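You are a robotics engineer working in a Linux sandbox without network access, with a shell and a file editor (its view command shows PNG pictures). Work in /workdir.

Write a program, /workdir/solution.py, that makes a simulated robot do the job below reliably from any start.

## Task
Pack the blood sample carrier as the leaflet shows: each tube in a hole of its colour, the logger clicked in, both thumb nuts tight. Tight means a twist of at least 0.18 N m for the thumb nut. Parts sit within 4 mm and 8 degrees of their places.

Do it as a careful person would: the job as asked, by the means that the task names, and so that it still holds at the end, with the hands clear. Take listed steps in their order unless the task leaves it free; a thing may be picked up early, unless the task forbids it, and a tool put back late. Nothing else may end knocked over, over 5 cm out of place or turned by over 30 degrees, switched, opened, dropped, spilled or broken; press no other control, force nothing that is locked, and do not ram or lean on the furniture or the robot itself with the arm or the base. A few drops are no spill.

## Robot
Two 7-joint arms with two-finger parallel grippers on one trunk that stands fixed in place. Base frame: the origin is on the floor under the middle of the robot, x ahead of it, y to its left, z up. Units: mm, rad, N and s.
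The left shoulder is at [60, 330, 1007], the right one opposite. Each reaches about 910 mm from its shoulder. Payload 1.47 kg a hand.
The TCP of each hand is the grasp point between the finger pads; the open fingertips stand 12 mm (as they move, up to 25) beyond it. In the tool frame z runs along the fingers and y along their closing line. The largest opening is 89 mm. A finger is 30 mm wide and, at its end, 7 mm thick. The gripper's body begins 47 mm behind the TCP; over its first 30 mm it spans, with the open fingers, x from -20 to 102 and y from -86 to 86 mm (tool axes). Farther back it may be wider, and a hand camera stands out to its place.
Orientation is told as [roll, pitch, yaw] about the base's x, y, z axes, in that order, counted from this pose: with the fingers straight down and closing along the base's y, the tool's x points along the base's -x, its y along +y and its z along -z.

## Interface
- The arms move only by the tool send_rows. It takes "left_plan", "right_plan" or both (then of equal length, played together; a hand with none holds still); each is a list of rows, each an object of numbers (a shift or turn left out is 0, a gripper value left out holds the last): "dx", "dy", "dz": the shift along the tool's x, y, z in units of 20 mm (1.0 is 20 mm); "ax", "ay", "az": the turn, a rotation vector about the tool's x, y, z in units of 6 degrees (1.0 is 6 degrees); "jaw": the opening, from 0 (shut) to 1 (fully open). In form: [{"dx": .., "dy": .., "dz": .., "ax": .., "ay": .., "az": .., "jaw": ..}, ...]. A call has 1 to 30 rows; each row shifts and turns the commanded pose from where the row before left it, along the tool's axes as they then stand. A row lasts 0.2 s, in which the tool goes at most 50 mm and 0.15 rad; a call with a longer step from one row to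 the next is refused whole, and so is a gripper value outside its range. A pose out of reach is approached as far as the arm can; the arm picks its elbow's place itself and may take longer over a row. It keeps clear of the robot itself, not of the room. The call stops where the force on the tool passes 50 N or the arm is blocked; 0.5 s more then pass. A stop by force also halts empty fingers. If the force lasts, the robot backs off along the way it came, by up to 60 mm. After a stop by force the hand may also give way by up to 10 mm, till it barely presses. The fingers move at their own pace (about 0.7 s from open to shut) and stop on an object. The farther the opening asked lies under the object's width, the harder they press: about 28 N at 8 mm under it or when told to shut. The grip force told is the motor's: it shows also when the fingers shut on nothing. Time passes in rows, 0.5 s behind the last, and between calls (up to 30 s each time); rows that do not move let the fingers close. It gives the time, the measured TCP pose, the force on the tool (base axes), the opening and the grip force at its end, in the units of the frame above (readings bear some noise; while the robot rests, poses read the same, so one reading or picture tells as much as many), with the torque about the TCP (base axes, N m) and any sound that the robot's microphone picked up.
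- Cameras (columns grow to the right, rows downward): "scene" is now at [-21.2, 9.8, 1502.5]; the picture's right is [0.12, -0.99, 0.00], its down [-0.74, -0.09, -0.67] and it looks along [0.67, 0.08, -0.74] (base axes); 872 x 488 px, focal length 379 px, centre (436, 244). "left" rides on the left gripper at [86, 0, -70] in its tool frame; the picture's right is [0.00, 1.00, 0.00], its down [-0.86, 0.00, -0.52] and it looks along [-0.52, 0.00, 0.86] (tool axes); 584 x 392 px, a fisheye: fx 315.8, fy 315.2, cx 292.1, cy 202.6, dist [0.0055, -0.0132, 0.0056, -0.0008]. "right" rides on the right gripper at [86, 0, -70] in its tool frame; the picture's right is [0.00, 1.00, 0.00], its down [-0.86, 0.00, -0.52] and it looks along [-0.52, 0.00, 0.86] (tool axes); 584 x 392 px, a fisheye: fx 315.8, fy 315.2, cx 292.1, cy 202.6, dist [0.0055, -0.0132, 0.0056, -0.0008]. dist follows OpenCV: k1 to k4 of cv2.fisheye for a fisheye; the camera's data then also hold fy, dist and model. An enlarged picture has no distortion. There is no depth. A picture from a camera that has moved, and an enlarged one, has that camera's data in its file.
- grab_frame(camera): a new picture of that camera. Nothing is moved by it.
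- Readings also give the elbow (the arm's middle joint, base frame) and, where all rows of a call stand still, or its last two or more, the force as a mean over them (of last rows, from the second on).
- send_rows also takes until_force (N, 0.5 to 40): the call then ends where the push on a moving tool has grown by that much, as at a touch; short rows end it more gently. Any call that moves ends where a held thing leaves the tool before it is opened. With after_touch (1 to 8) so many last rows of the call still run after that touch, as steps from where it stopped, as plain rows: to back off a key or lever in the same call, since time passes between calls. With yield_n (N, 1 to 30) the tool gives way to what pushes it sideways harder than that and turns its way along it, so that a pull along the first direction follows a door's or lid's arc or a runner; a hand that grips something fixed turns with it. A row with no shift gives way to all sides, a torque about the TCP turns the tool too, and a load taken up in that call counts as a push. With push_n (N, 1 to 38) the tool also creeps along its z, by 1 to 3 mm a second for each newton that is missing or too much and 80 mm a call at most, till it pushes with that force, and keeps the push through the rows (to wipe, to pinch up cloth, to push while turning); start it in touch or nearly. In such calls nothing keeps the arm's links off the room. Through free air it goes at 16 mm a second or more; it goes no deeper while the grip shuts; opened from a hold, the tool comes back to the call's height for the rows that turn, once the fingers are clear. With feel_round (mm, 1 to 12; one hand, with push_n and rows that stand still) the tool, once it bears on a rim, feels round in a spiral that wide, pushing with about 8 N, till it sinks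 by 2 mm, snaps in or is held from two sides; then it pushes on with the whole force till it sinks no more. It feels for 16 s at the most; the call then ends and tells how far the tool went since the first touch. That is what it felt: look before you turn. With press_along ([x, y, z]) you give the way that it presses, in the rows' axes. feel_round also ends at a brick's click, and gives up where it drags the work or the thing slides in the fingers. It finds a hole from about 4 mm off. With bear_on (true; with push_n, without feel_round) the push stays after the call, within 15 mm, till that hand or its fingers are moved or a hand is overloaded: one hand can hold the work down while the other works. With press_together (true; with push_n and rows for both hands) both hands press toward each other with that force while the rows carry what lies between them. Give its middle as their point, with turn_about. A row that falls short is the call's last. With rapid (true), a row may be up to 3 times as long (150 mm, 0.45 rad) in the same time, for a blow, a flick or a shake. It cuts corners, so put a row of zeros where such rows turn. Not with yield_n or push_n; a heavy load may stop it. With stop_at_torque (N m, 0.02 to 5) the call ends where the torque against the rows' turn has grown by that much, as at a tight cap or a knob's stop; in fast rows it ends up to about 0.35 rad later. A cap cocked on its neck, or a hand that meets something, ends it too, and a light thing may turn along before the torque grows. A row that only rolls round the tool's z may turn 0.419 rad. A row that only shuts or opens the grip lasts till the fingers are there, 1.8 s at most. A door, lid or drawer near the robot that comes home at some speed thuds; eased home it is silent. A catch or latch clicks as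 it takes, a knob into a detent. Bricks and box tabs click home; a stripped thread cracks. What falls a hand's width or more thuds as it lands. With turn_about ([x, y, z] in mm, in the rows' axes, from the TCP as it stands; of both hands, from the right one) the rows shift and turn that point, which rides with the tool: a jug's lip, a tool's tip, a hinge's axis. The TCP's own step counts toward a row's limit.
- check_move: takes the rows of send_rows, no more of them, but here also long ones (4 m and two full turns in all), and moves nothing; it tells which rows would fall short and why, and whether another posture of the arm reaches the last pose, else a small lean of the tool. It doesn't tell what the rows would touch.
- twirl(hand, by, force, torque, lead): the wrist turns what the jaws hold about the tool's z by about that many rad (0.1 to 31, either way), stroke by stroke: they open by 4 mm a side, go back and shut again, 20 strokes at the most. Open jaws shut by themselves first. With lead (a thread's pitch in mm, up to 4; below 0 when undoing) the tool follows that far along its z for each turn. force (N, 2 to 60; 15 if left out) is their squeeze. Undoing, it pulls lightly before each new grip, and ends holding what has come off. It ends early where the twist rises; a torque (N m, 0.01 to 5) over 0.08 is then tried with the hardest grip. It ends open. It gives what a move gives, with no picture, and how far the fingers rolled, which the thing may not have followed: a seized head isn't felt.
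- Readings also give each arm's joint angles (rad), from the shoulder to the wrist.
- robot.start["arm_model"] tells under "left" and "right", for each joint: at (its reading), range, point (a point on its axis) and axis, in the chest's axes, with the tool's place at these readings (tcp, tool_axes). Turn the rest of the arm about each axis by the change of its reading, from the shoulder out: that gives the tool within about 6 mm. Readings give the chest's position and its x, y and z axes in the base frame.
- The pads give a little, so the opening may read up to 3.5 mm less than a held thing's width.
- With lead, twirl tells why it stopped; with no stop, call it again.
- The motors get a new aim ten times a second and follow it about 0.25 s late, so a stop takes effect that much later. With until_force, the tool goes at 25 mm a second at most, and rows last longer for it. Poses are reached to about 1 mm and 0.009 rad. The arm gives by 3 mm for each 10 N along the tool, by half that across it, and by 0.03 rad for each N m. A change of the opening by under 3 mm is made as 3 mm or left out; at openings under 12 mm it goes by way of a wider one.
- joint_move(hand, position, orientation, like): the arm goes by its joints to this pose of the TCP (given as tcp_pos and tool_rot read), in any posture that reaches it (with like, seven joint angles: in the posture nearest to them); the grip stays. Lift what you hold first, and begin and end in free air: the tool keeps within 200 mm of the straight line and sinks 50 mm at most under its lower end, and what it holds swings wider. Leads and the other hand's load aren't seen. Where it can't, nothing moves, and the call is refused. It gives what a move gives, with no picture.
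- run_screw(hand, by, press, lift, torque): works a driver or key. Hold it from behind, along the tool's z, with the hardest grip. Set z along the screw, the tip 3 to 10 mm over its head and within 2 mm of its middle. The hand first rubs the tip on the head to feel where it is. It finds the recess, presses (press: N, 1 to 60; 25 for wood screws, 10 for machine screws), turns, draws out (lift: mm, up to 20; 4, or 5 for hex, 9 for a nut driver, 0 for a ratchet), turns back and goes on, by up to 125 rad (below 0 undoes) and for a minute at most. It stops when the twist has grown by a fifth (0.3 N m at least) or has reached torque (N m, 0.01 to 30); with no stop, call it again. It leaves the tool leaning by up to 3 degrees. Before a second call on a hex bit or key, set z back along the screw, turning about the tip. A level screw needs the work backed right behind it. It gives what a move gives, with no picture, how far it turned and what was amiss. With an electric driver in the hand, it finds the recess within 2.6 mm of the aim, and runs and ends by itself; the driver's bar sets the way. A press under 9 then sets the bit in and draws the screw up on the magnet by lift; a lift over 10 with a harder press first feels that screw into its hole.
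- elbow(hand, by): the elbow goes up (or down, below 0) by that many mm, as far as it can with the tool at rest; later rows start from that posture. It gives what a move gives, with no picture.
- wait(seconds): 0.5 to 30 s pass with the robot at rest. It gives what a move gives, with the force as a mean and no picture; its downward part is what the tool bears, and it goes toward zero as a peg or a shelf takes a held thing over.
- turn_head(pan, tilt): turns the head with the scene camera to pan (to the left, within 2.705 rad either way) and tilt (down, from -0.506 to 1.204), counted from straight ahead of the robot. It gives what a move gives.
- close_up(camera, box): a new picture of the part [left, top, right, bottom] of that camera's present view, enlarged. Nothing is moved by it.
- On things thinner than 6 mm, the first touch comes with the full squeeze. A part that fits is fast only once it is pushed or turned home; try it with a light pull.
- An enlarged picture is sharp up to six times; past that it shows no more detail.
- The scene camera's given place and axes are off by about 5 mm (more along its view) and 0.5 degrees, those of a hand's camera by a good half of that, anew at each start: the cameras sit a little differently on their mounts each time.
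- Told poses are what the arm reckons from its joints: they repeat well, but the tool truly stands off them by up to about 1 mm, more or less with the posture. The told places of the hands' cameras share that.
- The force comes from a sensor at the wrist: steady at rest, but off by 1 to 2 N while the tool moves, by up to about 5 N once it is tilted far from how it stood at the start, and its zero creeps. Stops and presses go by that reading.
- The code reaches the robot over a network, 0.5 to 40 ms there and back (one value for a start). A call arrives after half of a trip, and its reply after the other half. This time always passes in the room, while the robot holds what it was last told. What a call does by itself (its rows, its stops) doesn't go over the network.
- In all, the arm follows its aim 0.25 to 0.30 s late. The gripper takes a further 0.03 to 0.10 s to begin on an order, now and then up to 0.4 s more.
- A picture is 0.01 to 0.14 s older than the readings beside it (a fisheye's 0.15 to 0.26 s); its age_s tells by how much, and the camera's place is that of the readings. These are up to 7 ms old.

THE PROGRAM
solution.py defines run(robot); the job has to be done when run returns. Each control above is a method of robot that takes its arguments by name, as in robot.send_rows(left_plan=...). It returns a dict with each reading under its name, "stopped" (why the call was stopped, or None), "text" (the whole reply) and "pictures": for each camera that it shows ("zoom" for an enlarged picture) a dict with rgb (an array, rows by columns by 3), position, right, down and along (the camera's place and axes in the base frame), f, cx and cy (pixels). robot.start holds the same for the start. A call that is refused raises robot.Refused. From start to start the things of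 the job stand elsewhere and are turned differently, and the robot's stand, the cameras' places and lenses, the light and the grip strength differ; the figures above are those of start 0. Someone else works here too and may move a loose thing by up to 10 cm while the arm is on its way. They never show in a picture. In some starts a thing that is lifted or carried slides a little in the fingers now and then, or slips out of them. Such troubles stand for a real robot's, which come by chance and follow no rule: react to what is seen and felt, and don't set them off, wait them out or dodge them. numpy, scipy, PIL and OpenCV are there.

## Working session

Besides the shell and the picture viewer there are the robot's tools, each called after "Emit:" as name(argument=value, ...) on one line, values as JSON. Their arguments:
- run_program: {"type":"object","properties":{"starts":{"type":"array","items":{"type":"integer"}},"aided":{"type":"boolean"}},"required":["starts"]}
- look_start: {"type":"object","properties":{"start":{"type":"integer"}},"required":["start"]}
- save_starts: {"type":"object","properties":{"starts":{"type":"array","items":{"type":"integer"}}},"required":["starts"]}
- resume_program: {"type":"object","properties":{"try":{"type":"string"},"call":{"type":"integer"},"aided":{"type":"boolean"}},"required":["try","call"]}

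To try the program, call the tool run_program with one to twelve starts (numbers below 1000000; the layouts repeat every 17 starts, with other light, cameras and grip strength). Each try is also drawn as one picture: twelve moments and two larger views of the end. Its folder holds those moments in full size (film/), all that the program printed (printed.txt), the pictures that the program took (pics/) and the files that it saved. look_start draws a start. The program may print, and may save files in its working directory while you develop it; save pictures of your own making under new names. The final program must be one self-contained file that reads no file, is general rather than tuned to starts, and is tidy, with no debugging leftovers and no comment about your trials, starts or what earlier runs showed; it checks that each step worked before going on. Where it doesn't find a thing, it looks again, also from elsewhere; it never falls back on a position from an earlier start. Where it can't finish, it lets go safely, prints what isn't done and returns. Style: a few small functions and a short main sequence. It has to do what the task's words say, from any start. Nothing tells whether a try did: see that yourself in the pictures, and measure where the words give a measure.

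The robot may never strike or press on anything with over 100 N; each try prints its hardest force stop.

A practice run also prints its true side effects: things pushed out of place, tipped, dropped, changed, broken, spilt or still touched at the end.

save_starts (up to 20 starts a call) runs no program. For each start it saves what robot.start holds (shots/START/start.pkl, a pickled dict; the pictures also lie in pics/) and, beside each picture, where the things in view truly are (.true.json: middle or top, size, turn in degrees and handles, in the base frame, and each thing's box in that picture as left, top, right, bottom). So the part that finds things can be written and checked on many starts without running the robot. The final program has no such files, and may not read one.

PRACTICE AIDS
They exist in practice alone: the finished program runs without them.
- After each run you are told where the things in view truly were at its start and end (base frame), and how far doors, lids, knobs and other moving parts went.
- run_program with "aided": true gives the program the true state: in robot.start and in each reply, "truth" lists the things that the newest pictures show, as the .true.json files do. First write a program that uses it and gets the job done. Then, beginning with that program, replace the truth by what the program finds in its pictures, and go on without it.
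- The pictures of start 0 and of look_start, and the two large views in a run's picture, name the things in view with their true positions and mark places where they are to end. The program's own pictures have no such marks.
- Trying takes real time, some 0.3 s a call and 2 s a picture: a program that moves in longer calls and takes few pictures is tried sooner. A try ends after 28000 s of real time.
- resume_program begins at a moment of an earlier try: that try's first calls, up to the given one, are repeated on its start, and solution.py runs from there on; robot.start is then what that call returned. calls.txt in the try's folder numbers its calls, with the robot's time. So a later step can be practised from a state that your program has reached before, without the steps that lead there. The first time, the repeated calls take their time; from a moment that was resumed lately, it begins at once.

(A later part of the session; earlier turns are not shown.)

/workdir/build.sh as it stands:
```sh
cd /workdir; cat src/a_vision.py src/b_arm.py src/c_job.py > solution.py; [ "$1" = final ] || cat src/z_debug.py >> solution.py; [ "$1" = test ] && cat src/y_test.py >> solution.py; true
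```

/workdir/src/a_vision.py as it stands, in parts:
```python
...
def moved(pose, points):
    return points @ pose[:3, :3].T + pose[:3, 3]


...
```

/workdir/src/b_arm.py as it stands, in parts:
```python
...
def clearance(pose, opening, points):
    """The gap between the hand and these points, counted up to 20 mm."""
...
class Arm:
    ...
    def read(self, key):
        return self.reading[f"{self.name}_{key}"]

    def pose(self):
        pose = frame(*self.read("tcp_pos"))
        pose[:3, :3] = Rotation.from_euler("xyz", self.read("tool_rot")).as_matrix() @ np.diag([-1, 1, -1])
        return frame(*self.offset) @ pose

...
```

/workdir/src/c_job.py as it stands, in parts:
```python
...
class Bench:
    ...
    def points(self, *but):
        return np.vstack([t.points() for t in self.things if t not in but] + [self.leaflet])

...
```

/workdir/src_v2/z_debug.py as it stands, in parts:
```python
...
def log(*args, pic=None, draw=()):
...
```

View /workdir/m.png

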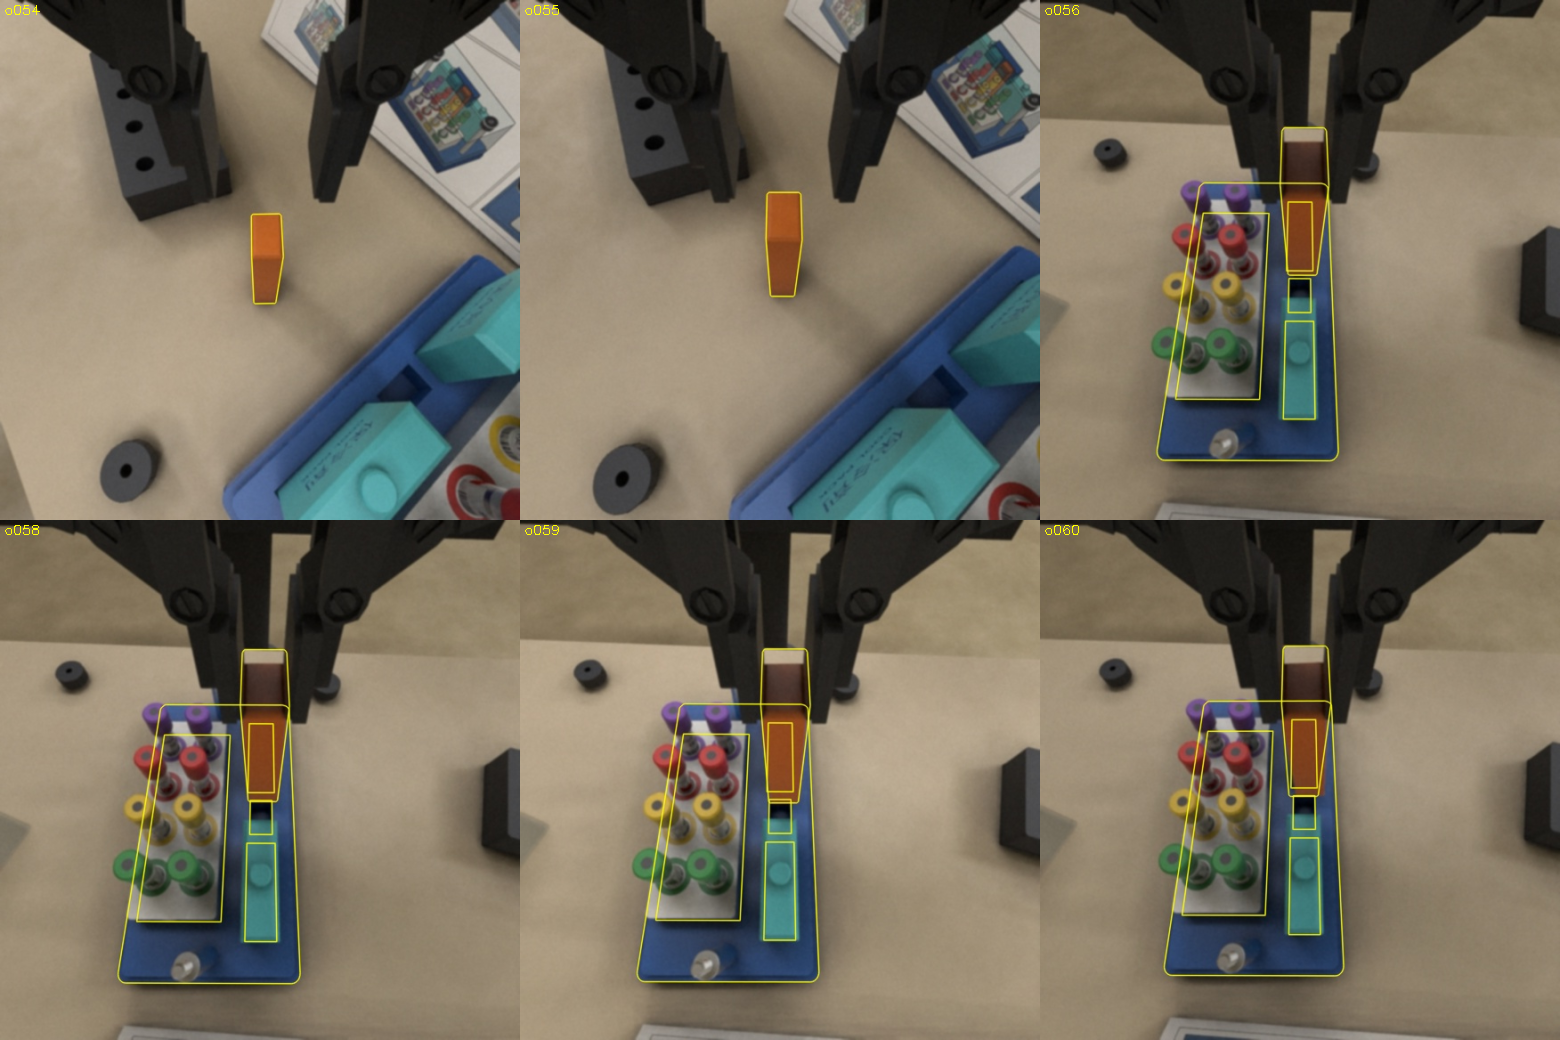

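```bash
cd /workdir && for d in runs/045_* runs/040_* runs/033_*; do awk '/^== logger/{f=1; printf "%s %s w%s lean %s drop %s :", FILENAME, $3,$6,$8,$10} f&&/gap/{printf " %s,%s,%s", $2,$3,$4} f&&/placed/{print " placed", $2, $4,$5,$6; f=0} /^##### click/{f=0}' $d/log.txt | cut -c6-200; done
```

```text
045_start120/log.txt right w26 lean 15.00 drop 13 : [0.0,0.2,16.2] [0.1,0.4,13.6] placed 1.00 <-0.3 0.6 1.5|0.2
045_start121/log.txt left w16 lean 5.00 drop 0 : [-0.4,0.1,15.4] [0.2,-0.9,10.1] [0.3,0.2,15.6] [0.3,0.2,12.2] [-0.6,-0.2,15.5] [-0.4,-0.5,11.1] [-0.2,-0.4,15.7] [0.3,-0.1,11.2] [2.8,-2.2,30.0] [
045_start122/log.txt left w26 lean 25.00 drop 13 : [0.3,0.3,16.3] [0.3,0.7,13.0] placed 1.00 <-0.0 -0.3 0.9|0.2
045_start123/log.txt left w16 lean 30.00 drop 7 : [0.0,-0.1,15.7] [0.4,-0.3,6.8] placed 1.00 <0.5 0.2 2.4|-0.1
045_start124/log.txt left w16 lean 30.00 drop 7 : [-0.1,-0.1,15.7] [-0.1,-0.2,6.2] placed 0.95 <0.5 0.1 1.3|-0.0
045_start125/log.txt left w16 lean 20.00 drop 0 : [-0.2,0.0,16.0] [0.3,0.0,1.2] placed 1.00 <0.2 0.1 1.4|-0.0
045_start126/log.txt right w16 lean 25.00 drop 7 : [0.0,-0.1,15.4] [-0.1,-0.1,6.9] placed 0.96 <-0.4 0.0 2.0|0.0
045_start127/log.txt right w16 lean 15.00 drop 0 : [0.1,0.1,15.9] [0.2,-0.2,0.7] placed 1.00 <-0.8 -0.4 2.8|0.0
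045_start128/log.txt left w16 lean 15.00 drop 0 : [0.0,0.5,16.1] [0.7,0.7,0.9] placed 1.00 <-0.1 0.5 2.7|-0.1
045_start129/log.txt right w16 lean 30.00 drop 7 : [0.7,0.4,16.0] [0.4,0.3,7.2] placed 0.93 <-0.5 0.2 2.2|-0.0
045_start130/log.txt right w16 lean 10.00 drop 0 : [0.2,-0.2,15.6] [-0.1,-0.5,1.5] placed 1.00 <-0.6 0.0 1.7|0.0
045_start131/log.txt left w16 lean 15.00 drop 0 : [-0.0,0.1,15.6] [0.2,0.2,1.9] placed 1.00 <-0.0 0.0 1.5|-0.0
040_start108/log.txt left w16 lean 20.00 drop 0 : [0.4,-0.2,15.5] [-0.1,0.3,1.5] placed 1.00 <0.0 0.2 3.0|0.1
040_start109/log.txt right w16 lean 25.00 drop 7 : [-0.2,0.2,18.7] [-0.2,0.2,18.7] [-0.5,0.3,16.3] [0.2,0.4,6.6] placed 0.98 <-0.5 -0.9 2.2|0.2
040_start110/log.txt right w16 lean 15.00 drop 0 : [-0.6,-0.7,15.8] [0.7,-0.1,0.7] placed 1.00 <-0.5 0.1 1.6|0.1
040_start111/log.txt left w16 lean 15.00 drop 0 : [0.2,1.0,15.9] [0.5,0.7,1.8] placed 1.00 <0.4 0.6 1.6|-0.1
040_start112/log.txt right w16 lean 20.00 drop 0 : [0.2,0.4,16.3] [0.1,0.2,1.3] placed 0.98 <-0.3 0.5 1.6|-0.0
040_start113/log.txt right w16 lean 10.00 drop 0 : [-0.5,0.2,15.7] [0.3,0.5,5.5] placed 1.00 <-0.4 -0.0 1.9|0.0
040_start114/log.txt left w16 lean 15.00 drop 0 : [-0.0,-0.0,15.6] [-0.1,0.1,1.0] placed 1.00 <0.7 -0.2 1.9|0.0
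040_start115/log.txt right w16 lean 0.00 drop 0 : [-0.1,0.5,17.7] [-0.1,0.5,17.7] [-0.8,0.6,15.5] [-0.3,0.9,1.5] placed 1.00 <-0.6 -0.3 2.4|-0.0
040_start116/log.txt left w16 lean 10.00 drop 0 : [-0.5,-0.2,15.5] [0.2,-0.1,1.8] placed 1.00 <0.6 0.2 2.1|0.0
040_start117/log.txt right w16 lean 35.00 drop 7 : [0.3,0.6,15.9] [0.2,0.5,7.0] placed 1.00 <-0.2 -0.4 1.4|0.0
040_start118/log.txt left w26 lean 20.00 drop 13 : [0.7,-0.1,15.2] [0.4,-0.2,12.9] placed 1.00 <-0.2 0.4 1.6|0.2
040_start119/log.txt left w26 lean 20.00 drop 13 : [-0.3,0.5,18.5] [-0.3,0.5,18.5] [0.1,-0.3,15.9] [0.2,0.0,13.1] placed 1.00 <0.0 -0.4 1.8|0.2
033_start101/log.txt left w26 lean 20.00 drop 13 : [0.1,-0.2,16.1] [0.1,-0.2,13.8] placed 0.98 <0.4 0.4 2.1|0.2
033_start102/log.txt left w26 lean 20.00 drop 13 : [0.4,-0.2,19.0] [0.4,-0.2,19.0] [-0.4,-0.1,16.0] [0.1,-0.1,12.7] placed 1.00 <0.1 -0.1 2.4|0.2
033_start103/log.txt right w26 lean 15.00 drop 13 : [0.2,0.1,15.9] [0.1,-0.0,12.6] placed 0.98 <-0.0 0.8 2.5|0.2
033_start104/log.txt left w16 lean 5.00 drop 0 : [-0.1,-0.0,19.0] [-0.1,-0.0,19.0] [0.1,0.5,16.0] [-0.1,-0.2,5.3] [-0.4,-0.0,20.4] [-0.4,-0.0,20.4] [0.2,-0.5,15.7] [0.8,-0.4,4.3] [0.7,0.1,15.8] [
033_start105/log.txt left w26 lean 25.00 drop 13 : [-0.1,0.1,15.6] [-0.1,-0.1,12.8] placed 0.98 <0.1 0.2 2.0|0.2
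033_start106/log.txt left w16 lean 30.00 drop 7 : [0.7,-0.3,16.0] [0.4,0.3,6.9] placed 0.95 <0.2 0.1 1.1|-0.1
033_start107/log.txt left w26 lean 25.00 drop 13 : [0.3,0.4,15.8] [0.4,0.1,13.2] placed 1.00 <-0.3 -0.0 0.9|0.2
```

```bash
cd /workdir && sed -n 405,492p runs/045_start121/calls.txt | awk '{printf "%s %s %s %s | ", $1,$2,$4,$5} END{print ""}'; ls runs/045_start121/film; grep -A22 "^== logger" runs/033_start104/log.txt | cut -c1-170
```

```text
405 504.3 send_rows  | 406 505.2 send_rows  | 407 505.2 close_up  | 408 506.1 send_rows  | 409 509.7 send_rows  | 410 510.4 send_rows  | 411 515.8 send_rows  | 412 516.8 send_rows  | 413 516.8 close_up  | 414 517.7 send_rows  | 415 523.1 send_rows  | 416 523.9 send_rows  | 417 527.9 send_rows  | 418 528.8 send_rows  | 419 528.8 close_up  | 420 530.3 send_rows  | 421 531.3 send_rows  | 422 531.3 close_up  | 423 532.6 send_rows  | 424 533.6 send_rows  | 425 534.5 send_rows  | 426 536.5 send_rows  | 427 537.7 send_rows  | 428 539.2 send_rows  | 429 540.4 send_rows  | 430 544.4 send_rows  | 431 545.3 send_rows  | 432 546.3 send_rows  | 433 546.3 close_up  | 434 547.1 send_rows  | 435 550.7 send_rows  | 436 551.6 send_rows  | 437 552.6 send_rows  | 438 553.6 send_rows  | 439 554.9 send_rows  | 440 556.5 send_rows  | 441 558.6 send_rows  | 442 559.4 send_rows  | 443 563.0 send_rows  | 444 563.9 send_rows  | 445 564.9 send_rows  | 446 565.8 send_rows  | 447 567.4 send_rows  | 448 568.6 send_rows  | 449 570.6 send_rows  | 450 571.6 send_rows  | 451 571.6 close_up  | 452 572.4 send_rows  | 453 576.0 send_rows  | 454 577.1 send_rows  | 455 578.1 send_rows  | 456 579.0 send_rows  | 457 580.6 send_rows  | 458 582.1 send_rows  | 459 584.1 send_rows  | 460 585.1 send_rows  | 461 585.1 close_up  | 462 585.9 send_rows  | 463 589.5 send_rows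  | 464 590.6 send_rows  | 465 591.6 send_rows  | 466 592.5 send_rows  | 467 593.9 send_rows  | 468 595.4 send_rows  | 469 597.5 send_rows  | 470 598.5 send_rows  | 471 598.5 close_up  | 472 599.3 send_rows  | 473 602.9 send_rows  | 474 603.9 send_rows  | 475 604.8 send_rows  | 476 605.9 send_rows  | 477 607.2 send_rows  | 478 609.2 send_rows  | 479 610.8 send_rows  | 480 611.7 send_rows  | 481 611.7 close_up  | 482 612.6 send_rows  | 483 616.1 send_rows  | 484 617.1 send_rows  | 485 618.2 send_rows  | 486 619.5 send_rows  | 487 621.5 send_rows  | 488 622.3 send_rows  | 489 623.3 send_rows  | 490 624.0 send_rows  | 491 624.8 send_rows  | 492 625.6 send_rows  | 
00_0s.png
01_40s.png
02_87s.png
03_130s.png
04_183s.png
05_256s.png
06_392s.png
07_537s.png
08_663s.png
09_779s.png
10_960s.png
11_1088s.png
== logger left 3.27 width 16 lean 5.00 drop 0 [-0.6 0.1 0.3 1.7 0.1 1.2 -0.4] 
  at logger 1.00 1.00 <676.1 197.0 740.0|0.0 -0.0 -124.3> #55
  at logger 0.99 1.00 <676.3 196.9 740.0|0.0 -0.0 -124.6> #56
  gripped 16.00 23.10 <-0.1 0.3 0.0|0.1 0.0 0.0> 
  held 0.97 0.56 <-0.4 0.5 -1.3|-0.1 -0.7 0.2> carrier 0.92 0.31 <695.8 57.6 740.0|-0.0 -0.0 2.8> #57
    gap [-0.1 -0.0 19.0] [0.003 0.001 0.001] [-0.2, 0.2, 0.9] 
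    gap [-0.1 -0.0 19.0] [0.003 0.001 0.001] [-0.2, 0.2, 0.9] 
  held 0.97 0.57 <0.5 0.0 -0.4|0.0 -0.2 -0.0> carrier 0.96 0.26 <695.6 57.6 740.0|-0.0 -0.0 2.8> #58
    gap [0.1 0.5 16.0] [0.001 0.004 0.001] [-0.1, 0.2, 0.8] 
    gap [-0.1 -0.2 5.3] [0.001 0.004 0.001] [-0.7, 0.4, 1.7] 
  held 0.97 0.57 <0.9 -0.1 1.2|0.0 -0.4 0.1> carrier 0.96 0.26 <695.9 57.6 740.0|-0.0 -0.0 2.8> #59
    gap [-0.4 -0.0 20.4] [0.003 0.002 -0.001] [-0.1, 0.2, 0.8] 
    gap [-0.4 -0.0 20.4] [0.003 0.002 -0.001] [-0.1, 0.2, 0.8] 
  held 0.98 0.57 <-0.0 -0.2 -0.1|0.1 -0.0 -0.0> carrier 0.96 0.26 <695.7 57.7 740.0|-0.0 -0.0 2.8> #60
    gap [0.2 -0.5 15.7] [0.003 0.003 -0.000] [-0.2, 0.2, 1.0] 
    gap [0.8 -0.4 4.3] [0.003 0.003 -0.000] [-0.5, 0.3, 2.1] 
  held 1.00 0.58 <-0.3 0.2 -0.3|-0.0 0.8 0.2> carrier 0.96 0.26 <695.8 57.8 740.0|-0.0 -0.0 2.8> #61
    gap [0.7 0.1 15.8] [0.006 -0.006 0.003] [2.7, 1.1, 0.8] 
    gap [1.0 0.3 7.0] [0.004 -0.006 0.005] [2.3, 0.9, 1.5] 
  held 0.98 0.57 <0.2 0.0 1.1|0.1 -0.4 0.1> carrier 0.96 0.27 <695.6 57.7 740.0|-0.0 -0.0 2.8> #62
    gap [1.4 -0.5 22.4] [0.005 -0.005 -0.000] [1.2, 0.1, 0.6] 
    gap [1.4 -0.5 22.4] [0.005 -0.005 -0.000] [1.2, 0.1, 0.6] 
  held 1.00 0.57 <-0.3 -0.1 -0.2|0.1 0.4 0.1> carrier 0.96 0.27 <695.7 57.9 740.0|-0.0 -0.0 2.8> #63
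--
== logger left 3.21 width 16 lean 5.00 drop 0 [-0.2 0.7 0.5 1.3 -0.2 1.2 -1.8] 
  at logger 0.97 1.00 <677.2 195.2 740.0|0.0 -0.0 -123.0> #65
  at logger 0.99 1.00 <677.2 195.8 740.0|0.0 -0.0 -122.9> #66
  gripped 16.00 24.80 <-0.3 0.0 -0.6|0.2 0.2 -0.1> 
  held 0.98 0.57 <0.7 0.4 1.0|-0.1 -1.2 0.2> carrier 0.97 0.27 <695.9 57.7 740.0|-0.0 -0.0 2.8> #67
    gap [-0.2 -0.4 15.9] [0.005 0.004 -0.004] [-0.6, 0.1, 0.8] 
    gap [-0.1 -0.1 3.3] [0.005 0.004 -0.004] [-0.6, 0.4, 1.8] 
  held 1.00 0.57 <-0.0 0.1 -0.4|-0.0 -0.2 0.1> carrier 0.95 0.27 <695.5 57.7 740.0|-0.0 -0.0 2.8> #68
    gap [-0.4 0.0 15.9] [0.005 -0.000 -0.006] [-0.6, 0.1, 0.9] 
    gap [0.3 -0.2 3.8] [0.005 0.002 -0.006] [-0.9, 0.4, 1.8] 
  held 0.97 0.57 <-0.1 0.1 -0.8|-0.0 0.2 0.1> carrier 0.96 0.27 <695.6 57.6 740.0|-0.0 -0.0 2.8> #69
    gap [-0.3 0.2 21.4] [0.005 0.006 -0.008] [-0.7, 0.1, 1.0] 
    gap [-0.3 0.2 21.4] [0.005 0.006 -0.008] [-0.7, 0.1, 1.0] 
  held 0.98 0.57 <0.3 0.0 0.3|0.0 -0.3 0.1> carrier 0.96 0.26 <695.8 57.5 740.0|-0.0 -0.0 2.8> #70
    gap [-0.0 -0.0 15.3] [0.005 0.001 0.000] [-0.9, -0.3, 0.8] 
    gap [0.4 -0.6 4.1] [0.005 0.003 0.000] [-0.9, 0.0, 1.9] 
  held 0.98 0.57 <-0.0 -0.2 -0.7|0.1 0.3 -0.1> carrier 0.96 0.26 <695.7 57.9 740.0|-0.0 -0.0 2.8> #71
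    gap [0.1 0.5 15.9] [0.007 0.005 0.002] [-0.8, 2.4, 1.1] 
    gap [0.5 -0.0 4.9] [0.005 0.005 -0.001] [-0.4, 1.3, 1.8] 
  held 1.00 0.54 <0.4 -0.1 0.5|0.1 -0.3 0.2> carrier 0.95 0.26 <695.8 57.7 740.0|-0.0 -0.0 2.8> #72
    gap [1.1 0.7 15.9] [0.004 -0.008 -0.004] [2.4, 0.2, 0.1] 
    gap [1.0 0.0 4.7] [0.006 0.000 -0.002] [0.4, 0.6, 1.9] 
  held 1.00 0.56 <-0.3 0.2 -0.8|0.0 0.4 0.3> carrier 0.95 0.26 <695.6 57.5 740.0|-0.0 -0.0 2.8> #73
--
== logger left 3.18 width 16 lean 5.00 drop 0 [-0.1 0.7 0.4 1.3 -0.2 1.3 -1.8] 
  at logger 0.98 1.00 <676.6 194.9 740.0|0.0 -0.0 -121.5> #75
  at logger 0.97 1.00 <676.4 195.0 740.0|0.0 -0.0 -121.3> #76
  gripped 16.00 25.30 <-0.1 -0.1 0.2|0.2 0.1 0.1> 
  held 0.91 0.55 <-0.2 0.2 -0.8|-0.0 -0.9 0.2> carrier 0.96 0.27 <695.9 57.7 740.0|-0.0 -0.0 2.8> #77
    gap [-0.5 0.5 16.0] [0.003 0.005 -0.006] [-0.8, -0.1, 0.7] 
    gap [-0.3 -0.1 1.7] [0.003 0.005 -0.006] [-3.0, 0.6, 6.2] 
  placed 1.00 0.64 <0.4 0.2 2.6|0.1 0.0 0.3> #78
##### click the logger in 663 
   >> 875.10 ['heard: snap'] 
pressed [0.7 -1.5 -0.5] [-1.2, 0.4, 1.7] snap <694.3 91.6 861.0|178.5 -23.5 0.0> 
##### put on the lid 668 
== lid right 2.32 width 14 lean 25.00 drop 0 [-0.4 0.0 0.1 1.7 0.1 1.2 -0.4] 
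  at lid 0.88 0.77 <723.1 -228.4 740.0|0.0 -0.0 70.8> #79
  at lid 0.84 0.77 <723.0 -228.6 740.0|0.0 -0.0 70.8> #80
  gripped 13.90 27.00 <-0.1 0.5 -0.3|0.2 0.0 -0.1> 
  held 0.83 0.55 <-2.2 -0.5 4.7|-0.1 0.2 -0.1> carrier 0.96 0.29 <695.4 58.3 740.0|-0.0 -0.0 2.8> #81
    gap [-0.4 -0.1 14.2] [0.004 -0.003 -0.002] [2.0, -1.0, -3.4] 
    gap [0.0 0.2 -0.2] [0.000 -0.004 -0.001] [2.1, -0.4, -1.2] 
  placed 0.83 0.71 <-0.3 -0.4 -0.6|-0.2 -0.2 -0.0> #82
##### put on a thumb nut 700 
== thumb nut right 1.31 width 28 lean 5.00 drop 0 [0.6 0.7 -0.0 1.3 -0.3 0.8 0.7] 
  at thumb nut 0.94 1.00 <546.0 -111.6 740.0|-0.0 -0.0 32.5> #83
```

```bash
cd /workdir && python3 dropt.py 045_start121 407 13 1 '
old = Arm.send
def send(self, poses, jaw=None, **g):
    try: return old(self, poses, jaw, **g)
    finally:
        if self.load.size: log("      s", len(poses), g, (self.pose() - poses[-1])[:3, 3], self.read("ft_force"), self.read("moment"), self.read("width"), self.read("joint angles"), self.read("elbow"), (self.reading["stopped"] or "")[:150])
Arm.send = send'; grep -n "for k, (x, y) in enumerate" solution.py
```

```text
890:    for k, (x, y) in enumerate(((0, 0), (0, 0), (0, 0), (1, 0), (-0.5, 0.9), (-0.5, -0.9), (-1.6, 0), (0.8, 1.4), (0.8, -1.4))):
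```

Emit:
resume_program(try="045_start121", call=407)

```text
start 121: the program ran to its end; ended at 625 s after 88 calls; force stops 0; side effects: none; picture: runs/046_start121/film.png
truly, at the start (base frame, mm): sample carrier middle [696.0, 58.0, 803.0], turned 3.0 degrees; white tube rack middle [576.0, 285.0, 761.0], turned -90.0 degrees; carrier lid middle [724.0, -228.0, 796.0], turned -109.0 degrees; purple sample tube middle [662.0, 355.0, 788.0], turned -105.0 degrees; purple sample tube middle [688.0, 307.0, 788.0], turned -105.0 degrees; red sample tube middle [684.0, 432.0, 788.0], turned -55.0 degrees; red sample tube middle [710.0, 384.0, 788.0], turned -55.0 degrees; yellow sample tube middle [652.0, 317.0, 788.0], turned -130.0 degrees; yellow sample tube middle [720.0, 422.0, 788.0], turned -130.0 degrees; green sample tube middle [673.0, 394.0, 788.0], turned -80.0 degrees; green sample tube middle [699.0, 345.0, 788.0], turned -80.0 degrees; cool pack middle [530.0, -28.0, 784.0], turned 107.0 degrees; cool pack middle [574.0, -277.0, 784.0], turned -120.0 degrees; temperature logger middle [675.0, 196.0, 782.0], turned -126.0 degrees; thumb nut middle [548.0, 151.0, 749.0], turned 126.0 degrees; thumb nut middle [547.0, -111.0, 749.0], turned 96.0 degrees
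truly, at the end (base frame, mm): sample carrier middle [696.0, 58.0, 803.0], turned 3.0 degrees; white tube rack middle [698.0, 36.0, 773.0], turned 3.0 degrees; carrier lid middle [724.0, -228.0, 796.0], turned -109.0 degrees; purple sample tube middle [650.0, 20.0, 802.0], turned 167.0 degrees; purple sample tube middle [649.0, 48.0, 802.0], turned -104.0 degrees; red sample tube middle [681.0, 49.0, 802.0], turned -49.0 degrees; red sample tube middle [682.0, 21.0, 802.0], turned -52.0 degrees; yellow sample tube middle [713.0, 51.0, 802.0], turned -127.0 degrees; yellow sample tube middle [715.0, 23.0, 802.0], turned -138.0 degrees; green sample tube middle [746.0, 24.0, 802.0], turned -78.0 degrees; green sample tube middle [745.0, 52.0, 802.0], turned -78.0 degrees; cool pack middle [642.0, 89.0, 796.0], turned 3.0 degrees; cool pack middle [747.0, 94.0, 796.0], turned -177.0 degrees; temperature logger middle [695.0, 92.0, 795.0], turned 3.0 degrees; thumb nut middle [548.0, 151.0, 749.0], turned 126.0 degrees; thumb nut middle [547.0, -111.0, 749.0], turned 96.0 degrees
Trouble (put in the logger): stopped in row 4 (left hand): the held thing left the tool; the commanded pose is now the measured one
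```

```bash
cd /workdir && cut -c1-330 runs/046_start121/log.txt | sed 's/; the commanded pose is now the measured one//' | head -70
```

```text
##### put in the logger 407 
face 0.85 0.00 1.00 #1
== logger left 3.28 width 16 lean 5.00 drop 0 [-0.8 0.0 0.5 1.7 0.1 1.2 -0.4] 
  at logger 1.00 1.00 <676.7 197.8 740.0|0.0 -0.0 -124.9> #2
  at logger 1.00 1.00 <676.8 197.7 740.0|0.0 -0.0 -125.0> #3
  gripped 16.00 23.10 <0.1 0.4 -0.5|0.1 0.2 0.3> 
   >> 539.00 ['stopped in row 4 (left hand): the held thing left the tool'] 
      s 5 {} [-0.1 0.1 -10.8] [-0.1, -0.1, 0.2] [0.02, -0.02, 0.01] 6.70 [-0.325, 0.812, 0.759, 1.363, -0.48, 1.203, -1.73] [298.0, 372.0, 1181.1] stopped in row 4 (left hand): the held thing left the tool 
TROUBLE stopped in row 4 (left hand): the held thing left the tool 
      s 2 {} [0.1 -0.2 -0.1] [0.0, -0.2, 0.3] [0.03, -0.01, 0.0] 6.70 [-0.323, 0.813, 0.759, 1.361, -0.48, 1.203, -1.73] [298.0, 372.0, 1181.1]  
##### put in the logger 431 
review 0.97 <696.7 59.5 740.0|0.0 -0.0 2.7> <697.4 60.3 740.0|0.0 -0.0 2.8> #4
review 0.97 <696.7 59.5 740.0|0.0 -0.0 2.7> <697.4 60.3 740.0|0.0 -0.0 2.8> #5
  placed 0.35 0.60 <0.2 -3.8 -0.2|0.5 0.1 0.2> #6
found logger 0.96 <671.6 192.1 740.0|-0.0 -0.0 52.4> 
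survey #7
survey #8
survey #9
survey #10
face 0.84 0.00 1.00 #11
== logger left 3.25 width 16 lean 5.00 drop 0 [-0.3 0.0 -0.0 1.7 0.1 1.2 -0.4] 
  at logger 1.00 1.00 <672.0 192.8 740.0|0.0 -0.0 -124.8> #12
  at logger 1.00 1.00 <672.2 192.8 740.0|0.0 -0.0 -125.0> #13
  gripped 16.00 28.60 <-0.3 0.1 -0.5|0.1 -0.1 -0.0> 
      s 5 {} [-0.3 -0.6 -0.4] [0.0, -0.1, -0.1] [0.01, 0.0, 0.01] 16.00 [-0.096, 0.682, 0.408, 1.384, -0.187, 1.159, -1.871] [283.0, 329.8, 1203.9]  
      s 3 {} [-0.5 -0.1 -1.5] [0.1, 0.1, -0.2] [-0.03, -0.01, 0.01] 16.00 [-0.08, 0.634, 0.422, 1.201, -0.164, 1.389, -1.876] [273.0, 325.8, 1215.1]  
      s 16 {} [-0.7 -0.4 -0.1] [-0.1, -0.2, 0.3] [0.02, -0.02, 0.01] 16.00 [0.356, 0.693, 0.031, 1.075, -0.063, 1.292, 0.436] [272.9, 249.1, 1199.0]  
      s 2 {} [0.3 0.3 -0.6] [0.0, 0.1, 0.2] [-0.03, -0.01, 0.0] 16.00 [0.349, 0.696, 0.031, 1.127, -0.056, 1.236, 0.44] [274.0, 250.1, 1198.1]  
      s 2 {} [0.3 0.0 -0.2] [-0.1, 0.1, 0.3] [-0.02, -0.02, 0.0] 16.00 [0.351, 0.696, 0.031, 1.127, -0.056, 1.236, 0.44] [274.0, 250.1, 1198.1]  
  held 0.97 0.55 <-0.1 -0.4 -1.3|0.2 -0.6 -0.1> carrier 0.99 0.27 <696.9 59.4 740.0|-0.0 -0.0 2.7> #14
      s 1 {} [-0.3 -0.5 0.2] [0.0, 0.2, 0.3] [-0.03, 0.01, 0.01] 16.00 [0.353, 0.688, 0.033, 1.147, -0.061, 1.216, 0.436] [271.9, 249.9, 1200.0]  
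      s 15 {'until_force': 5} [-0.1 -0.0 -0.2] [0.2, -0.2, 0.2] [0.02, 0.03, 0.01] 16.00 [0.351, 0.735, 0.03, 1.283, -0.065, 1.035, 0.443] [279.9, 248.0, 1189.3]  
      s 2 {'until_force': 5} [-0.1 -0.2 0.4] [0.2, 0.2, 0.1] [-0.03, 0.04, 0.0] 16.00 [0.351, 0.737, 0.03, 1.285, -0.065, 1.03, 0.443] [281.0, 247.9, 1188.8]  
      s 2 {'until_force': 5} [-0.2 -0.3 0.4] [0.1, -0.1, 0.5] [0.01, 0.02, 0.02] 16.00 [0.351, 0.74, 0.03, 1.29, -0.065, 1.023, 0.445] [281.1, 247.0, 1188.1]  
      s 2 {'until_force': 5} [-0.2 -0.3 0.2] [0.2, -0.1, 0.3] [0.0, 0.04, 0.01] 16.00 [0.351, 0.744, 0.03, 1.29, -0.065, 1.018, 0.445] [282.0, 246.9, 1187.1]  
      s 4 {'until_force': 4} [-0.3 -0.2 -0.0] [0.1, 0.0, 0.3] [0.0, 0.04, 0.01] 16.00 [0.351, 0.749, 0.03, 1.299, -0.065, 1.005, 0.445] [283.0, 247.1, 1185.8]  
    gap [-0.2 0.1 15.8] [0.002 0.001 -0.004] [0.1, 0.0, 0.3] 
      s 6 {'until_force': 6} [-0.5 -0.5 4.5] [-2.3, 0.8, 5.5] [0.06, 0.2, 0.01] 16.00 [0.351, 0.766, 0.03, 1.309, -0.066, 0.979, 0.447] [285.9, 246.1, 1181.8]  
    gap [-0.5 -0.2 2.3] [0.002 0.003 -0.004] [-2.3, 0.8, 5.5] 
      s 2 {} [-0.7 -0.4 4.6] [0.0, 0.0, 0.5] [0.0, 0.01, 0.01] 23.90 [0.351, 0.764, 0.03, 1.312, -0.066, 0.976, 0.447] [285.0, 246.0, 1182.1]  
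  placed 1.00 0.61 <0.1 -0.3 2.5|0.1 -0.0 0.1> #15
```

```bash
cd /workdir && python3 - <<'E'
import cv2, numpy as np
ims=[]
for f in ["045_start121/o056","045_start121/o057","045_start121/o058","045_start121/o059","045_start121/o060","046_start121/o014"]:
    im=cv2.imread(f"runs/{f}.jpg")[::-1,::-1]; h,w=im.shape[:2]
    im=im[int(h*.18):int(h*.64), int(w*.38):int(w*.63)]
    im=np.clip((im/255.)**0.6*255,0,255).astype(np.uint8)
    ims.append(cv2.resize(im,None,fx=260/im.shape[1],fy=260/im.shape[1],interpolation=cv2.INTER_CUBIC))
cv2.imwrite("m.png",np.hstack(ims)); print(h,w)
E
```

```text
584 584
```

View /workdir/m.png

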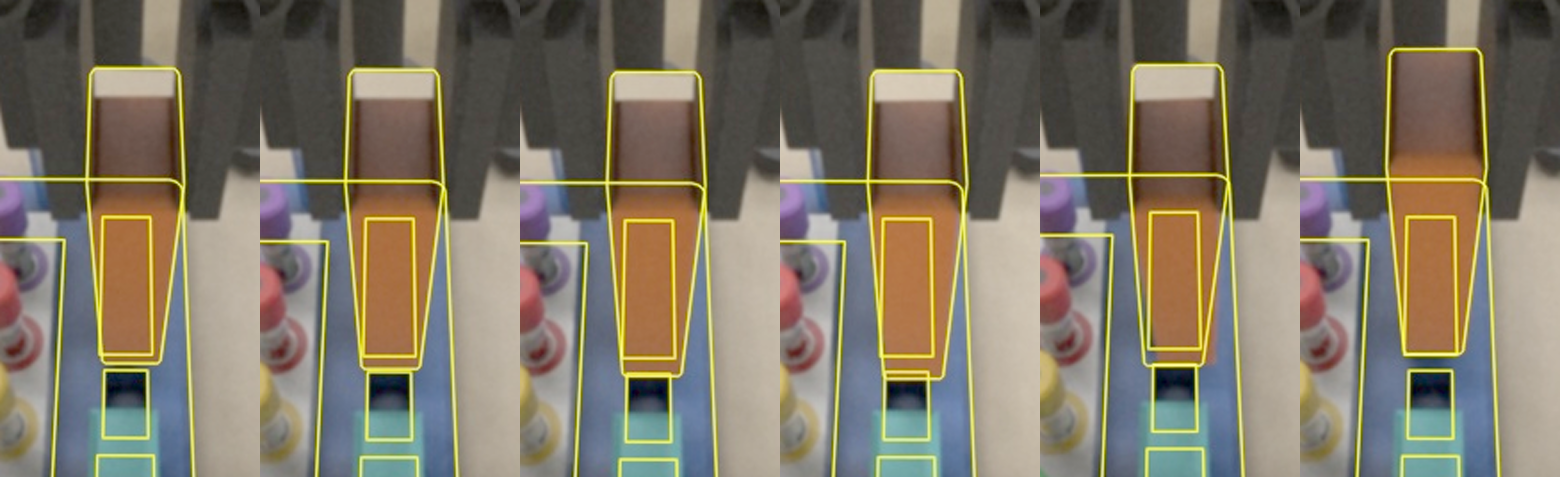

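```bash
cd /workdir && for s in 122 125 127 131; do echo "--- $s"; grep -B5 -A7 "^TROUBLE" runs/045_start$s/log.txt | grep -v "^survey\|gap\|^review" | cut -c1-150; done
```

```text
--- 122
##### put on a thumb nut 515 
== thumb nut right 2.15 width 28 lean 25.00 drop 0 [0.8 0.1 -1.3 1.7 0.2 1.3 -0.5] 
  at thumb nut 1.00 1.00 <593.2 64.6 740.0|0.0 -0.0 29.6> #66
  at thumb nut 1.00 1.00 <593.0 64.5 740.0|0.0 -0.0 29.6> #67
  gripped 18.40 0.20 <-0.5 0.2 -0.5|0.2 0.1 0.2> 
TROUBLE the thumb nut is not in the grip 
##### put on a thumb nut 532 
  placed 0.04 0.94 <5.2 -1.7 1.8|0.0 0.1 0.0> #70
found thumb nut 0.88 <620.1 76.0 740.0|0.0 -0.0 0.6> 
--- 125
##### make the thumb nuts reachable 75 
detour <540.0 -60.0 740.0|0.0 0.0 -30.0> 
== thumb nut left 1.70 width 28 lean 20.00 drop 0 [-0.7 0.1 0.3 1.7 0.1 1.2 -0.3] 
  at thumb nut 0.97 1.00 <778.1 122.0 740.0|0.0 -0.0 -2.4> #9
  at thumb nut 1.00 1.00 <778.0 122.1 740.0|0.0 -0.0 -2.4> #10
TROUBLE the fingers met something at the thumb nut 
##### make the thumb nuts reachable 90 
detour <540.0 -60.0 740.0|0.0 0.0 -30.0> 
== thumb nut left 1.68 width 28 lean 20.00 drop 0 [0.1 0.4 0.6 1.6 -0.6 1.0 1.1] 
  at thumb nut 0.94 1.00 <778.0 122.0 740.0|0.0 -0.0 -2.4> #13
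  at thumb nut 1.00 1.00 <777.9 122.0 740.0|0.0 -0.0 -2.4> #14
TROUBLE the fingers met something at the thumb nut 
##### make the thumb nuts reachable 111 
detour <540.0 -60.0 740.0|0.0 0.0 -30.0> 
== thumb nut left 1.62 width 28 lean 20.00 drop 0 [0.0 0.4 0.6 1.6 -0.6 1.0 1.1] 
  at thumb nut 0.94 1.00 <778.0 122.2 740.0|0.0 -0.0 -2.4> #17
  at thumb nut 1.00 1.00 <778.0 122.0 740.0|0.0 -0.0 -2.4> #18
--
  placed 0.77 0.85 <-1.0 1.1 -0.5|0.7 0.1 -0.1> #73
##### put on a thumb nut 574 
== thumb nut left 1.38 width 28 lean 0.00 drop 0 [0.1 0.0 -0.5 1.7 0.1 1.2 -0.4] 
  at thumb nut 1.00 1.00 <540.6 -60.4 740.0|-0.0 -0.0 -30.0> #74
  at thumb nut 0.24 1.00 <545.6 -63.4 740.0|-0.0 -0.0 -30.0> #75
TROUBLE the thumb nut is not where it was 
##### put on a thumb nut 585 
  placed 0.17 1.00 <-3.4 1.9 1.9|-0.1 -0.1 -0.1> #78
found thumb nut 0.96 <585.4 -123.9 740.0|-0.0 -0.0 -4.2> 
--- 127
   >> 576.50 ['heard: snap'] 
pressed [0.8 1.3 0.1] [0.3, 0.4, 0.0] snap <647.6 -97.1 861.0|178.5 23.5 0.0> 
##### put on the lid 448 
== lid right 1.75 width 14 lean 15.00 drop 0 [-0.2 0.8 0.9 1.4 -0.6 1.3 0.4] 
  at lid 0.07 0.75 <755.3 -346.5 740.0|-0.0 -0.0 9.2> #58
TROUBLE the lid is not where it was 
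##### put on the lid 454 
  placed 0.05 1.00 <1.9 3.4 -3.7|-0.5 0.2 -1.5> #61
found lid 0.73 <744.4 -278.9 740.0|0.0 0.0 3.9> 
--
  placed 1.00 1.00 <-0.5 -0.1 0.1|-0.0 0.1 0.2> #73
##### put on a thumb nut 544 
== thumb nut right 4.44 width 28 lean 0.00 drop 0 [-1.2 0.1 0.9 1.7 0.0 1.2 -0.3] 
  at thumb nut 0.97 1.00 <713.7 -160.5 740.0|0.0 -0.0 -0.4> #74
  at thumb nut 0.91 1.00 <713.4 -160.4 740.0|0.0 -0.0 -0.4> #75
TROUBLE the fingers met something at the thumb nut 
##### put on a thumb nut 559 
  placed 0.08 1.00 <-2.1 2.4 -1.0|-0.0 -0.1 -0.1> #78
TROUBLE no hand can bring the thumb nut to its place 
##### put on a thumb nut 569 
  placed 0.08 1.00 <-0.4 0.7 -0.0|-0.0 -0.0 0.0> #81
== thumb nut right 4.96 width 28 lean 0.00 drop 0 [-0.3 -0.1 0.6 2.1 0.3 0.8 -0.7] 
  at thumb nut 0.95 1.00 <713.5 -160.4 740.0|0.0 -0.0 -0.4> #82
  at thumb nut 0.95 1.00 <713.6 -160.6 740.0|0.0 -0.0 -0.4> #83
--- 131
   >> 565.40 ['heard: snap'] 
pressed [1.6 -0.5 0.2] [-0.1, 0.0, 0.5] snap <706.4 21.3 862.2|177.6 -23.4 7.8> 
##### put on the lid 447 
== lid right 1.79 width 76 lean 20.00 drop 0 [-0.3 0.0 -0.0 1.7 0.1 1.3 -0.4] 
  at lid 0.10 0.87 <746.8 -280.4 740.0|0.0 0.0 -31.8> #58
TROUBLE the lid is not where it was 
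##### put on the lid 456 
  placed 0.05 1.00 <-2.4 3.0 -3.2|-0.5 -0.0 -3.5> #61
found lid 0.62 <755.3 -348.8 740.0|0.0 0.0 148.2> 
```

```bash
cd /workdir && cat > spy.txt <<'E'
old = Arm.send
def send(self, poses, jaw=None, **g):
    try: return old(self, poses, jaw, **g)
    finally:
        if self.reading["stopped"]:
            log("      s", len(poses), g, (self.pose() - poses[-1])[:3, 3], self.pose(), self.read("ft_force"), self.read("moment"), self.read("width"), self.read("joint angles"), (self.reading["stopped"] or "")[:250])
            for t in bench.things + [None]:
                pts = bench.leaflet if t is None else t.points()
                gap = clearance(self.pose(), self.read("width"), pts)
                if gap < 20:
                    k = np.argmin([clearance(self.pose(), self.read("width"), p[None]) for p in pts])
                    log("        near", t.kind.name if t else "leaflet", gap, moved(inv(self.pose()), pts[k]), pts[k])
Arm.send = send
E
python3 dropt.py 045_start127 544 17 1 "$(cat spy.txt)"
```

```text
(no output)
```

Emit:
resume_program(try="045_start127", call=544)

```text
start 127: the program ran to its end; ended at 744 s after 35 calls; force stops 0; side effects: none; picture: runs/047_start127/film.png
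truly, at the start (base frame, mm): sample carrier middle [612.0, -96.0, 803.0], turned -91.0 degrees; white tube rack middle [732.0, 84.0, 761.0], turned -174.0 degrees; carrier lid middle [775.0, -351.0, 796.0], turned 0.0 degrees; purple sample tube middle [649.0, 207.0, 788.0], turned -97.0 degrees; purple sample tube middle [682.0, 162.0, 788.0], turned -97.0 degrees; red sample tube middle [658.0, 286.0, 788.0], turned -47.0 degrees; red sample tube middle [691.0, 242.0, 788.0], turned -47.0 degrees; yellow sample tube middle [644.0, 167.0, 788.0], turned -122.0 degrees; yellow sample tube middle [696.0, 281.0, 788.0], turned -122.0 degrees; green sample tube middle [653.0, 246.0, 788.0], turned -72.0 degrees; green sample tube middle [686.0, 202.0, 788.0], turned -72.0 degrees; cool pack middle [516.0, -277.0, 784.0], turned -100.0 degrees; cool pack middle [581.0, -359.0, 784.0], turned 64.0 degrees; temperature logger middle [575.0, 131.0, 782.0], turned -81.0 degrees; thumb nut middle [713.0, -160.0, 749.0], turned 155.0 degrees; thumb nut middle [798.0, 233.0, 749.0], turned -90.0 degrees
truly, at the end (base frame, mm): sample carrier middle [612.0, -96.0, 803.0], turned -91.0 degrees; white tube rack middle [589.0, -96.0, 773.0], turned -91.0 degrees; carrier lid middle [611.0, -96.0, 822.0], turned 89.0 degrees; purple sample tube middle [576.0, -48.0, 802.0], turned -95.0 degrees; purple sample tube middle [604.0, -49.0, 802.0], turned -159.0 degrees; red sample tube middle [603.0, -80.0, 802.0], turned -138.0 degrees; red sample tube middle [576.0, -80.0, 802.0], turned -44.0 degrees; yellow sample tube middle [575.0, -113.0, 802.0], turned -118.0 degrees; yellow sample tube middle [603.0, -113.0, 802.0], turned 148.0 degrees; green sample tube middle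 [602.0, -145.0, 802.0], turned -162.0 degrees; green sample tube middle [574.0, -144.0, 802.0], turned -66.0 degrees; cool pack middle [647.0, -43.0, 796.0], turned -91.0 degrees; cool pack middle [645.0, -149.0, 796.0], turned 89.0 degrees; temperature logger middle [646.0, -97.0, 794.0], turned -90.0 degrees; thumb nut middle [610.0, -190.0, 866.0], turned 156.0 degrees; thumb nut middle [613.0, -2.0, 866.0], turned -120.0 degrees
```

```bash
cd /workdir && cut -c1-400 runs/047_start127/log.txt | head -40; python3 dropt.py 045_start125 75 1 1 "$(cat spy.txt)"
```

```text
##### put on a thumb nut 544 
== thumb nut right 4.44 width 28 lean 0.00 drop 0 [-1.2 0.1 0.9 1.7 0.0 1.2 -0.3] 
  at thumb nut 0.97 1.00 <713.7 -160.6 740.0|0.0 -0.0 -0.4> #1
  at thumb nut 0.91 1.00 <713.4 -160.5 740.0|0.0 -0.0 -0.4> #2
  gripped 28.10 26.10 <0.0 0.2 1.3|-0.2 -0.1 0.2> 
  held 1.00 0.67 <-1.1 0.4 0.6|-0.1 0.5 -0.0> carrier 0.67 0.28 <612.4 -102.6 740.0|-0.0 -0.0 -91.1> #3
      s 4 {'until_force': 4} [-0.9 0.5 1.5] <611.3 -190.2 894.5|-179.5 1.2 0.2> [-0.4, 0.3, 0.5] [0.0, 0.0, 0.02] 28.10 [-0.487, 0.572, 0.895, 1.716, -0.485, 1.094, 0.572] stopped in row 4 (right hand): the force on the tool changed by as much as was asked; the commanded pose now lies on the row's line, as far along as the tool got 
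        near carrier 11.31 [-0.6 3.4 28.5] [610.6 -193.4 866.0] 
        near lid 16.76 [12.1 16.7 41.4] [623.1 -206.6 853.0] 
    gap [-0.3 -0.1 7.0] [0.004 -0.006 0.004] [-0.4, 0.3, 0.5] 
      s 9 {'until_force': 6} [-1.0 0.7 8.3] <611.2 -190.0 894.3|-179.5 1.2 0.2> [-0.4, 0.3, 0.4] [0.0, 0.02, 0.02] 28.10 [-0.485, 0.571, 0.894, 1.716, -0.483, 1.094, 0.571] stopped in row 6 (right hand): the force on the tool changed by as much as was asked; the commanded pose now lies on the row's line, as far along as the tool got 
        near carrier 11.05 [-0.5 3.6 28.3] [610.6 -193.4 866.0] 
        near lid 16.56 [12.2 16.9 41.1] [623.1 -206.6 853.0] 
    gap [-0.4 0.1 6.8] [0.004 -0.006 0.004] [-0.4, 0.3, 0.4] 
   >> 735.00 ['the right tool went since the first touch: [-1.0, 0.0, -7.4]', 'stopped in row 3 (right hand): it sank and bears again, or is held from two sides; the commanded pose is now the measured one'] 
      s 3 {'push_n': 6, 'feel_round': 3, 'press_along': [0.007493997768744656, 0.005030032269244288, 0.99995926855688]} [-1.9 0.7 -7.4] <610.3 -190.0 886.9|-179.5 1.2 0.3> [0.1, 0.7, 0.8] [-0.01, -0.05, 0.02] 27.50 [-0.48, 0.576, 0.883, 1.728, -0.489, 1.077, 0.576] stopped in row 3 (right hand): it sank and bears again, or is held from two sides; the commanded pose is now the measured one 
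        near carrier 10.19 [0.4 3.6 20.9] [610.6 -193.4 866.0] 
        near lid 9.11 [13.2 16.8 33.7] [623.1 -206.6 853.0] 
    gap [-1.3 0.1 -0.6] [0.004 -0.005 0.004] [0.1, 0.7, 0.8] 
  placed 0.88 1.00 <-0.8 -0.3 -0.4|0.0 -0.2 -0.1> #4
```

Emit:
resume_program(try="045_start125", call=75)

```text
start 125: the program ran to its end; ended at 205 s after 69 calls; force stops 0; side effects: none; picture: runs/048_start125/film.png
truly, at the start (base frame, mm): sample carrier middle [682.0, 46.0, 803.0], turned -90.0 degrees; white tube rack middle [560.0, 250.0, 761.0], turned -109.0 degrees; carrier lid middle [696.0, -279.0, 796.0], turned 98.0 degrees; purple sample tube middle [698.0, 278.0, 788.0], turned -127.0 degrees; purple sample tube middle [705.0, 223.0, 788.0], turned -127.0 degrees; red sample tube middle [747.0, 342.0, 788.0], turned -77.0 degrees; red sample tube middle [753.0, 287.0, 788.0], turned -77.0 degrees; yellow sample tube middle [674.0, 246.0, 788.0], turned -152.0 degrees; yellow sample tube middle [777.0, 319.0, 788.0], turned -152.0 degrees; green sample tube middle [723.0, 310.0, 788.0], turned -102.0 degrees; green sample tube middle [729.0, 255.0, 788.0], turned -102.0 degrees; cool pack middle [544.0, -175.0, 784.0], turned 120.0 degrees; cool pack middle [806.0, 4.0, 784.0], turned 96.0 degrees; temperature logger middle [519.0, 83.0, 782.0], turned -82.0 degrees; thumb nut middle [570.0, 33.0, 749.0], turned -115.0 degrees; thumb nut middle [779.0, 122.0, 749.0], turned -122.0 degrees
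truly, at the end (base frame, mm): sample carrier middle [681.0, 46.0, 803.0], turned -90.0 degrees; white tube rack middle [560.0, 250.0, 761.0], turned -109.0 degrees; carrier lid middle [696.0, -279.0, 796.0], turned 98.0 degrees; purple sample tube middle [698.0, 278.0, 788.0], turned -127.0 degrees; purple sample tube middle [705.0, 223.0, 788.0], turned -127.0 degrees; red sample tube middle [747.0, 342.0, 788.0], turned -77.0 degrees; red sample tube middle [753.0, 287.0, 788.0], turned -77.0 degrees; yellow sample tube middle [674.0, 246.0, 788.0], turned -152.0 degrees; yellow sample tube middle [777.0, 319.0, 788.0], turned -152.0 degrees; green sample tube middle [723.0, 310.0, 788.0], turned -102.0 degrees; green sample tube middle [729.0, 255.0, 788.0], turned -102.0 degrees; cool pack middle [544.0, -175.0, 784.0], turned 120.0 degrees; cool pack middle [806.0, 4.0, 784.0], turned 96.0 degrees; temperature logger middle [519.0, 83.0, 782.0], turned -82.0 degrees; thumb nut middle [570.0, 33.0, 749.0], turned -115.0 degrees; thumb nut middle [540.0, -60.0, 749.0], turned -149.0 degrees
Trouble (make the thumb nuts reachable): the fingers met something at the thumb nut
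Trouble (make the thumb nuts reachable): the fingers met something at the thumb nut
```

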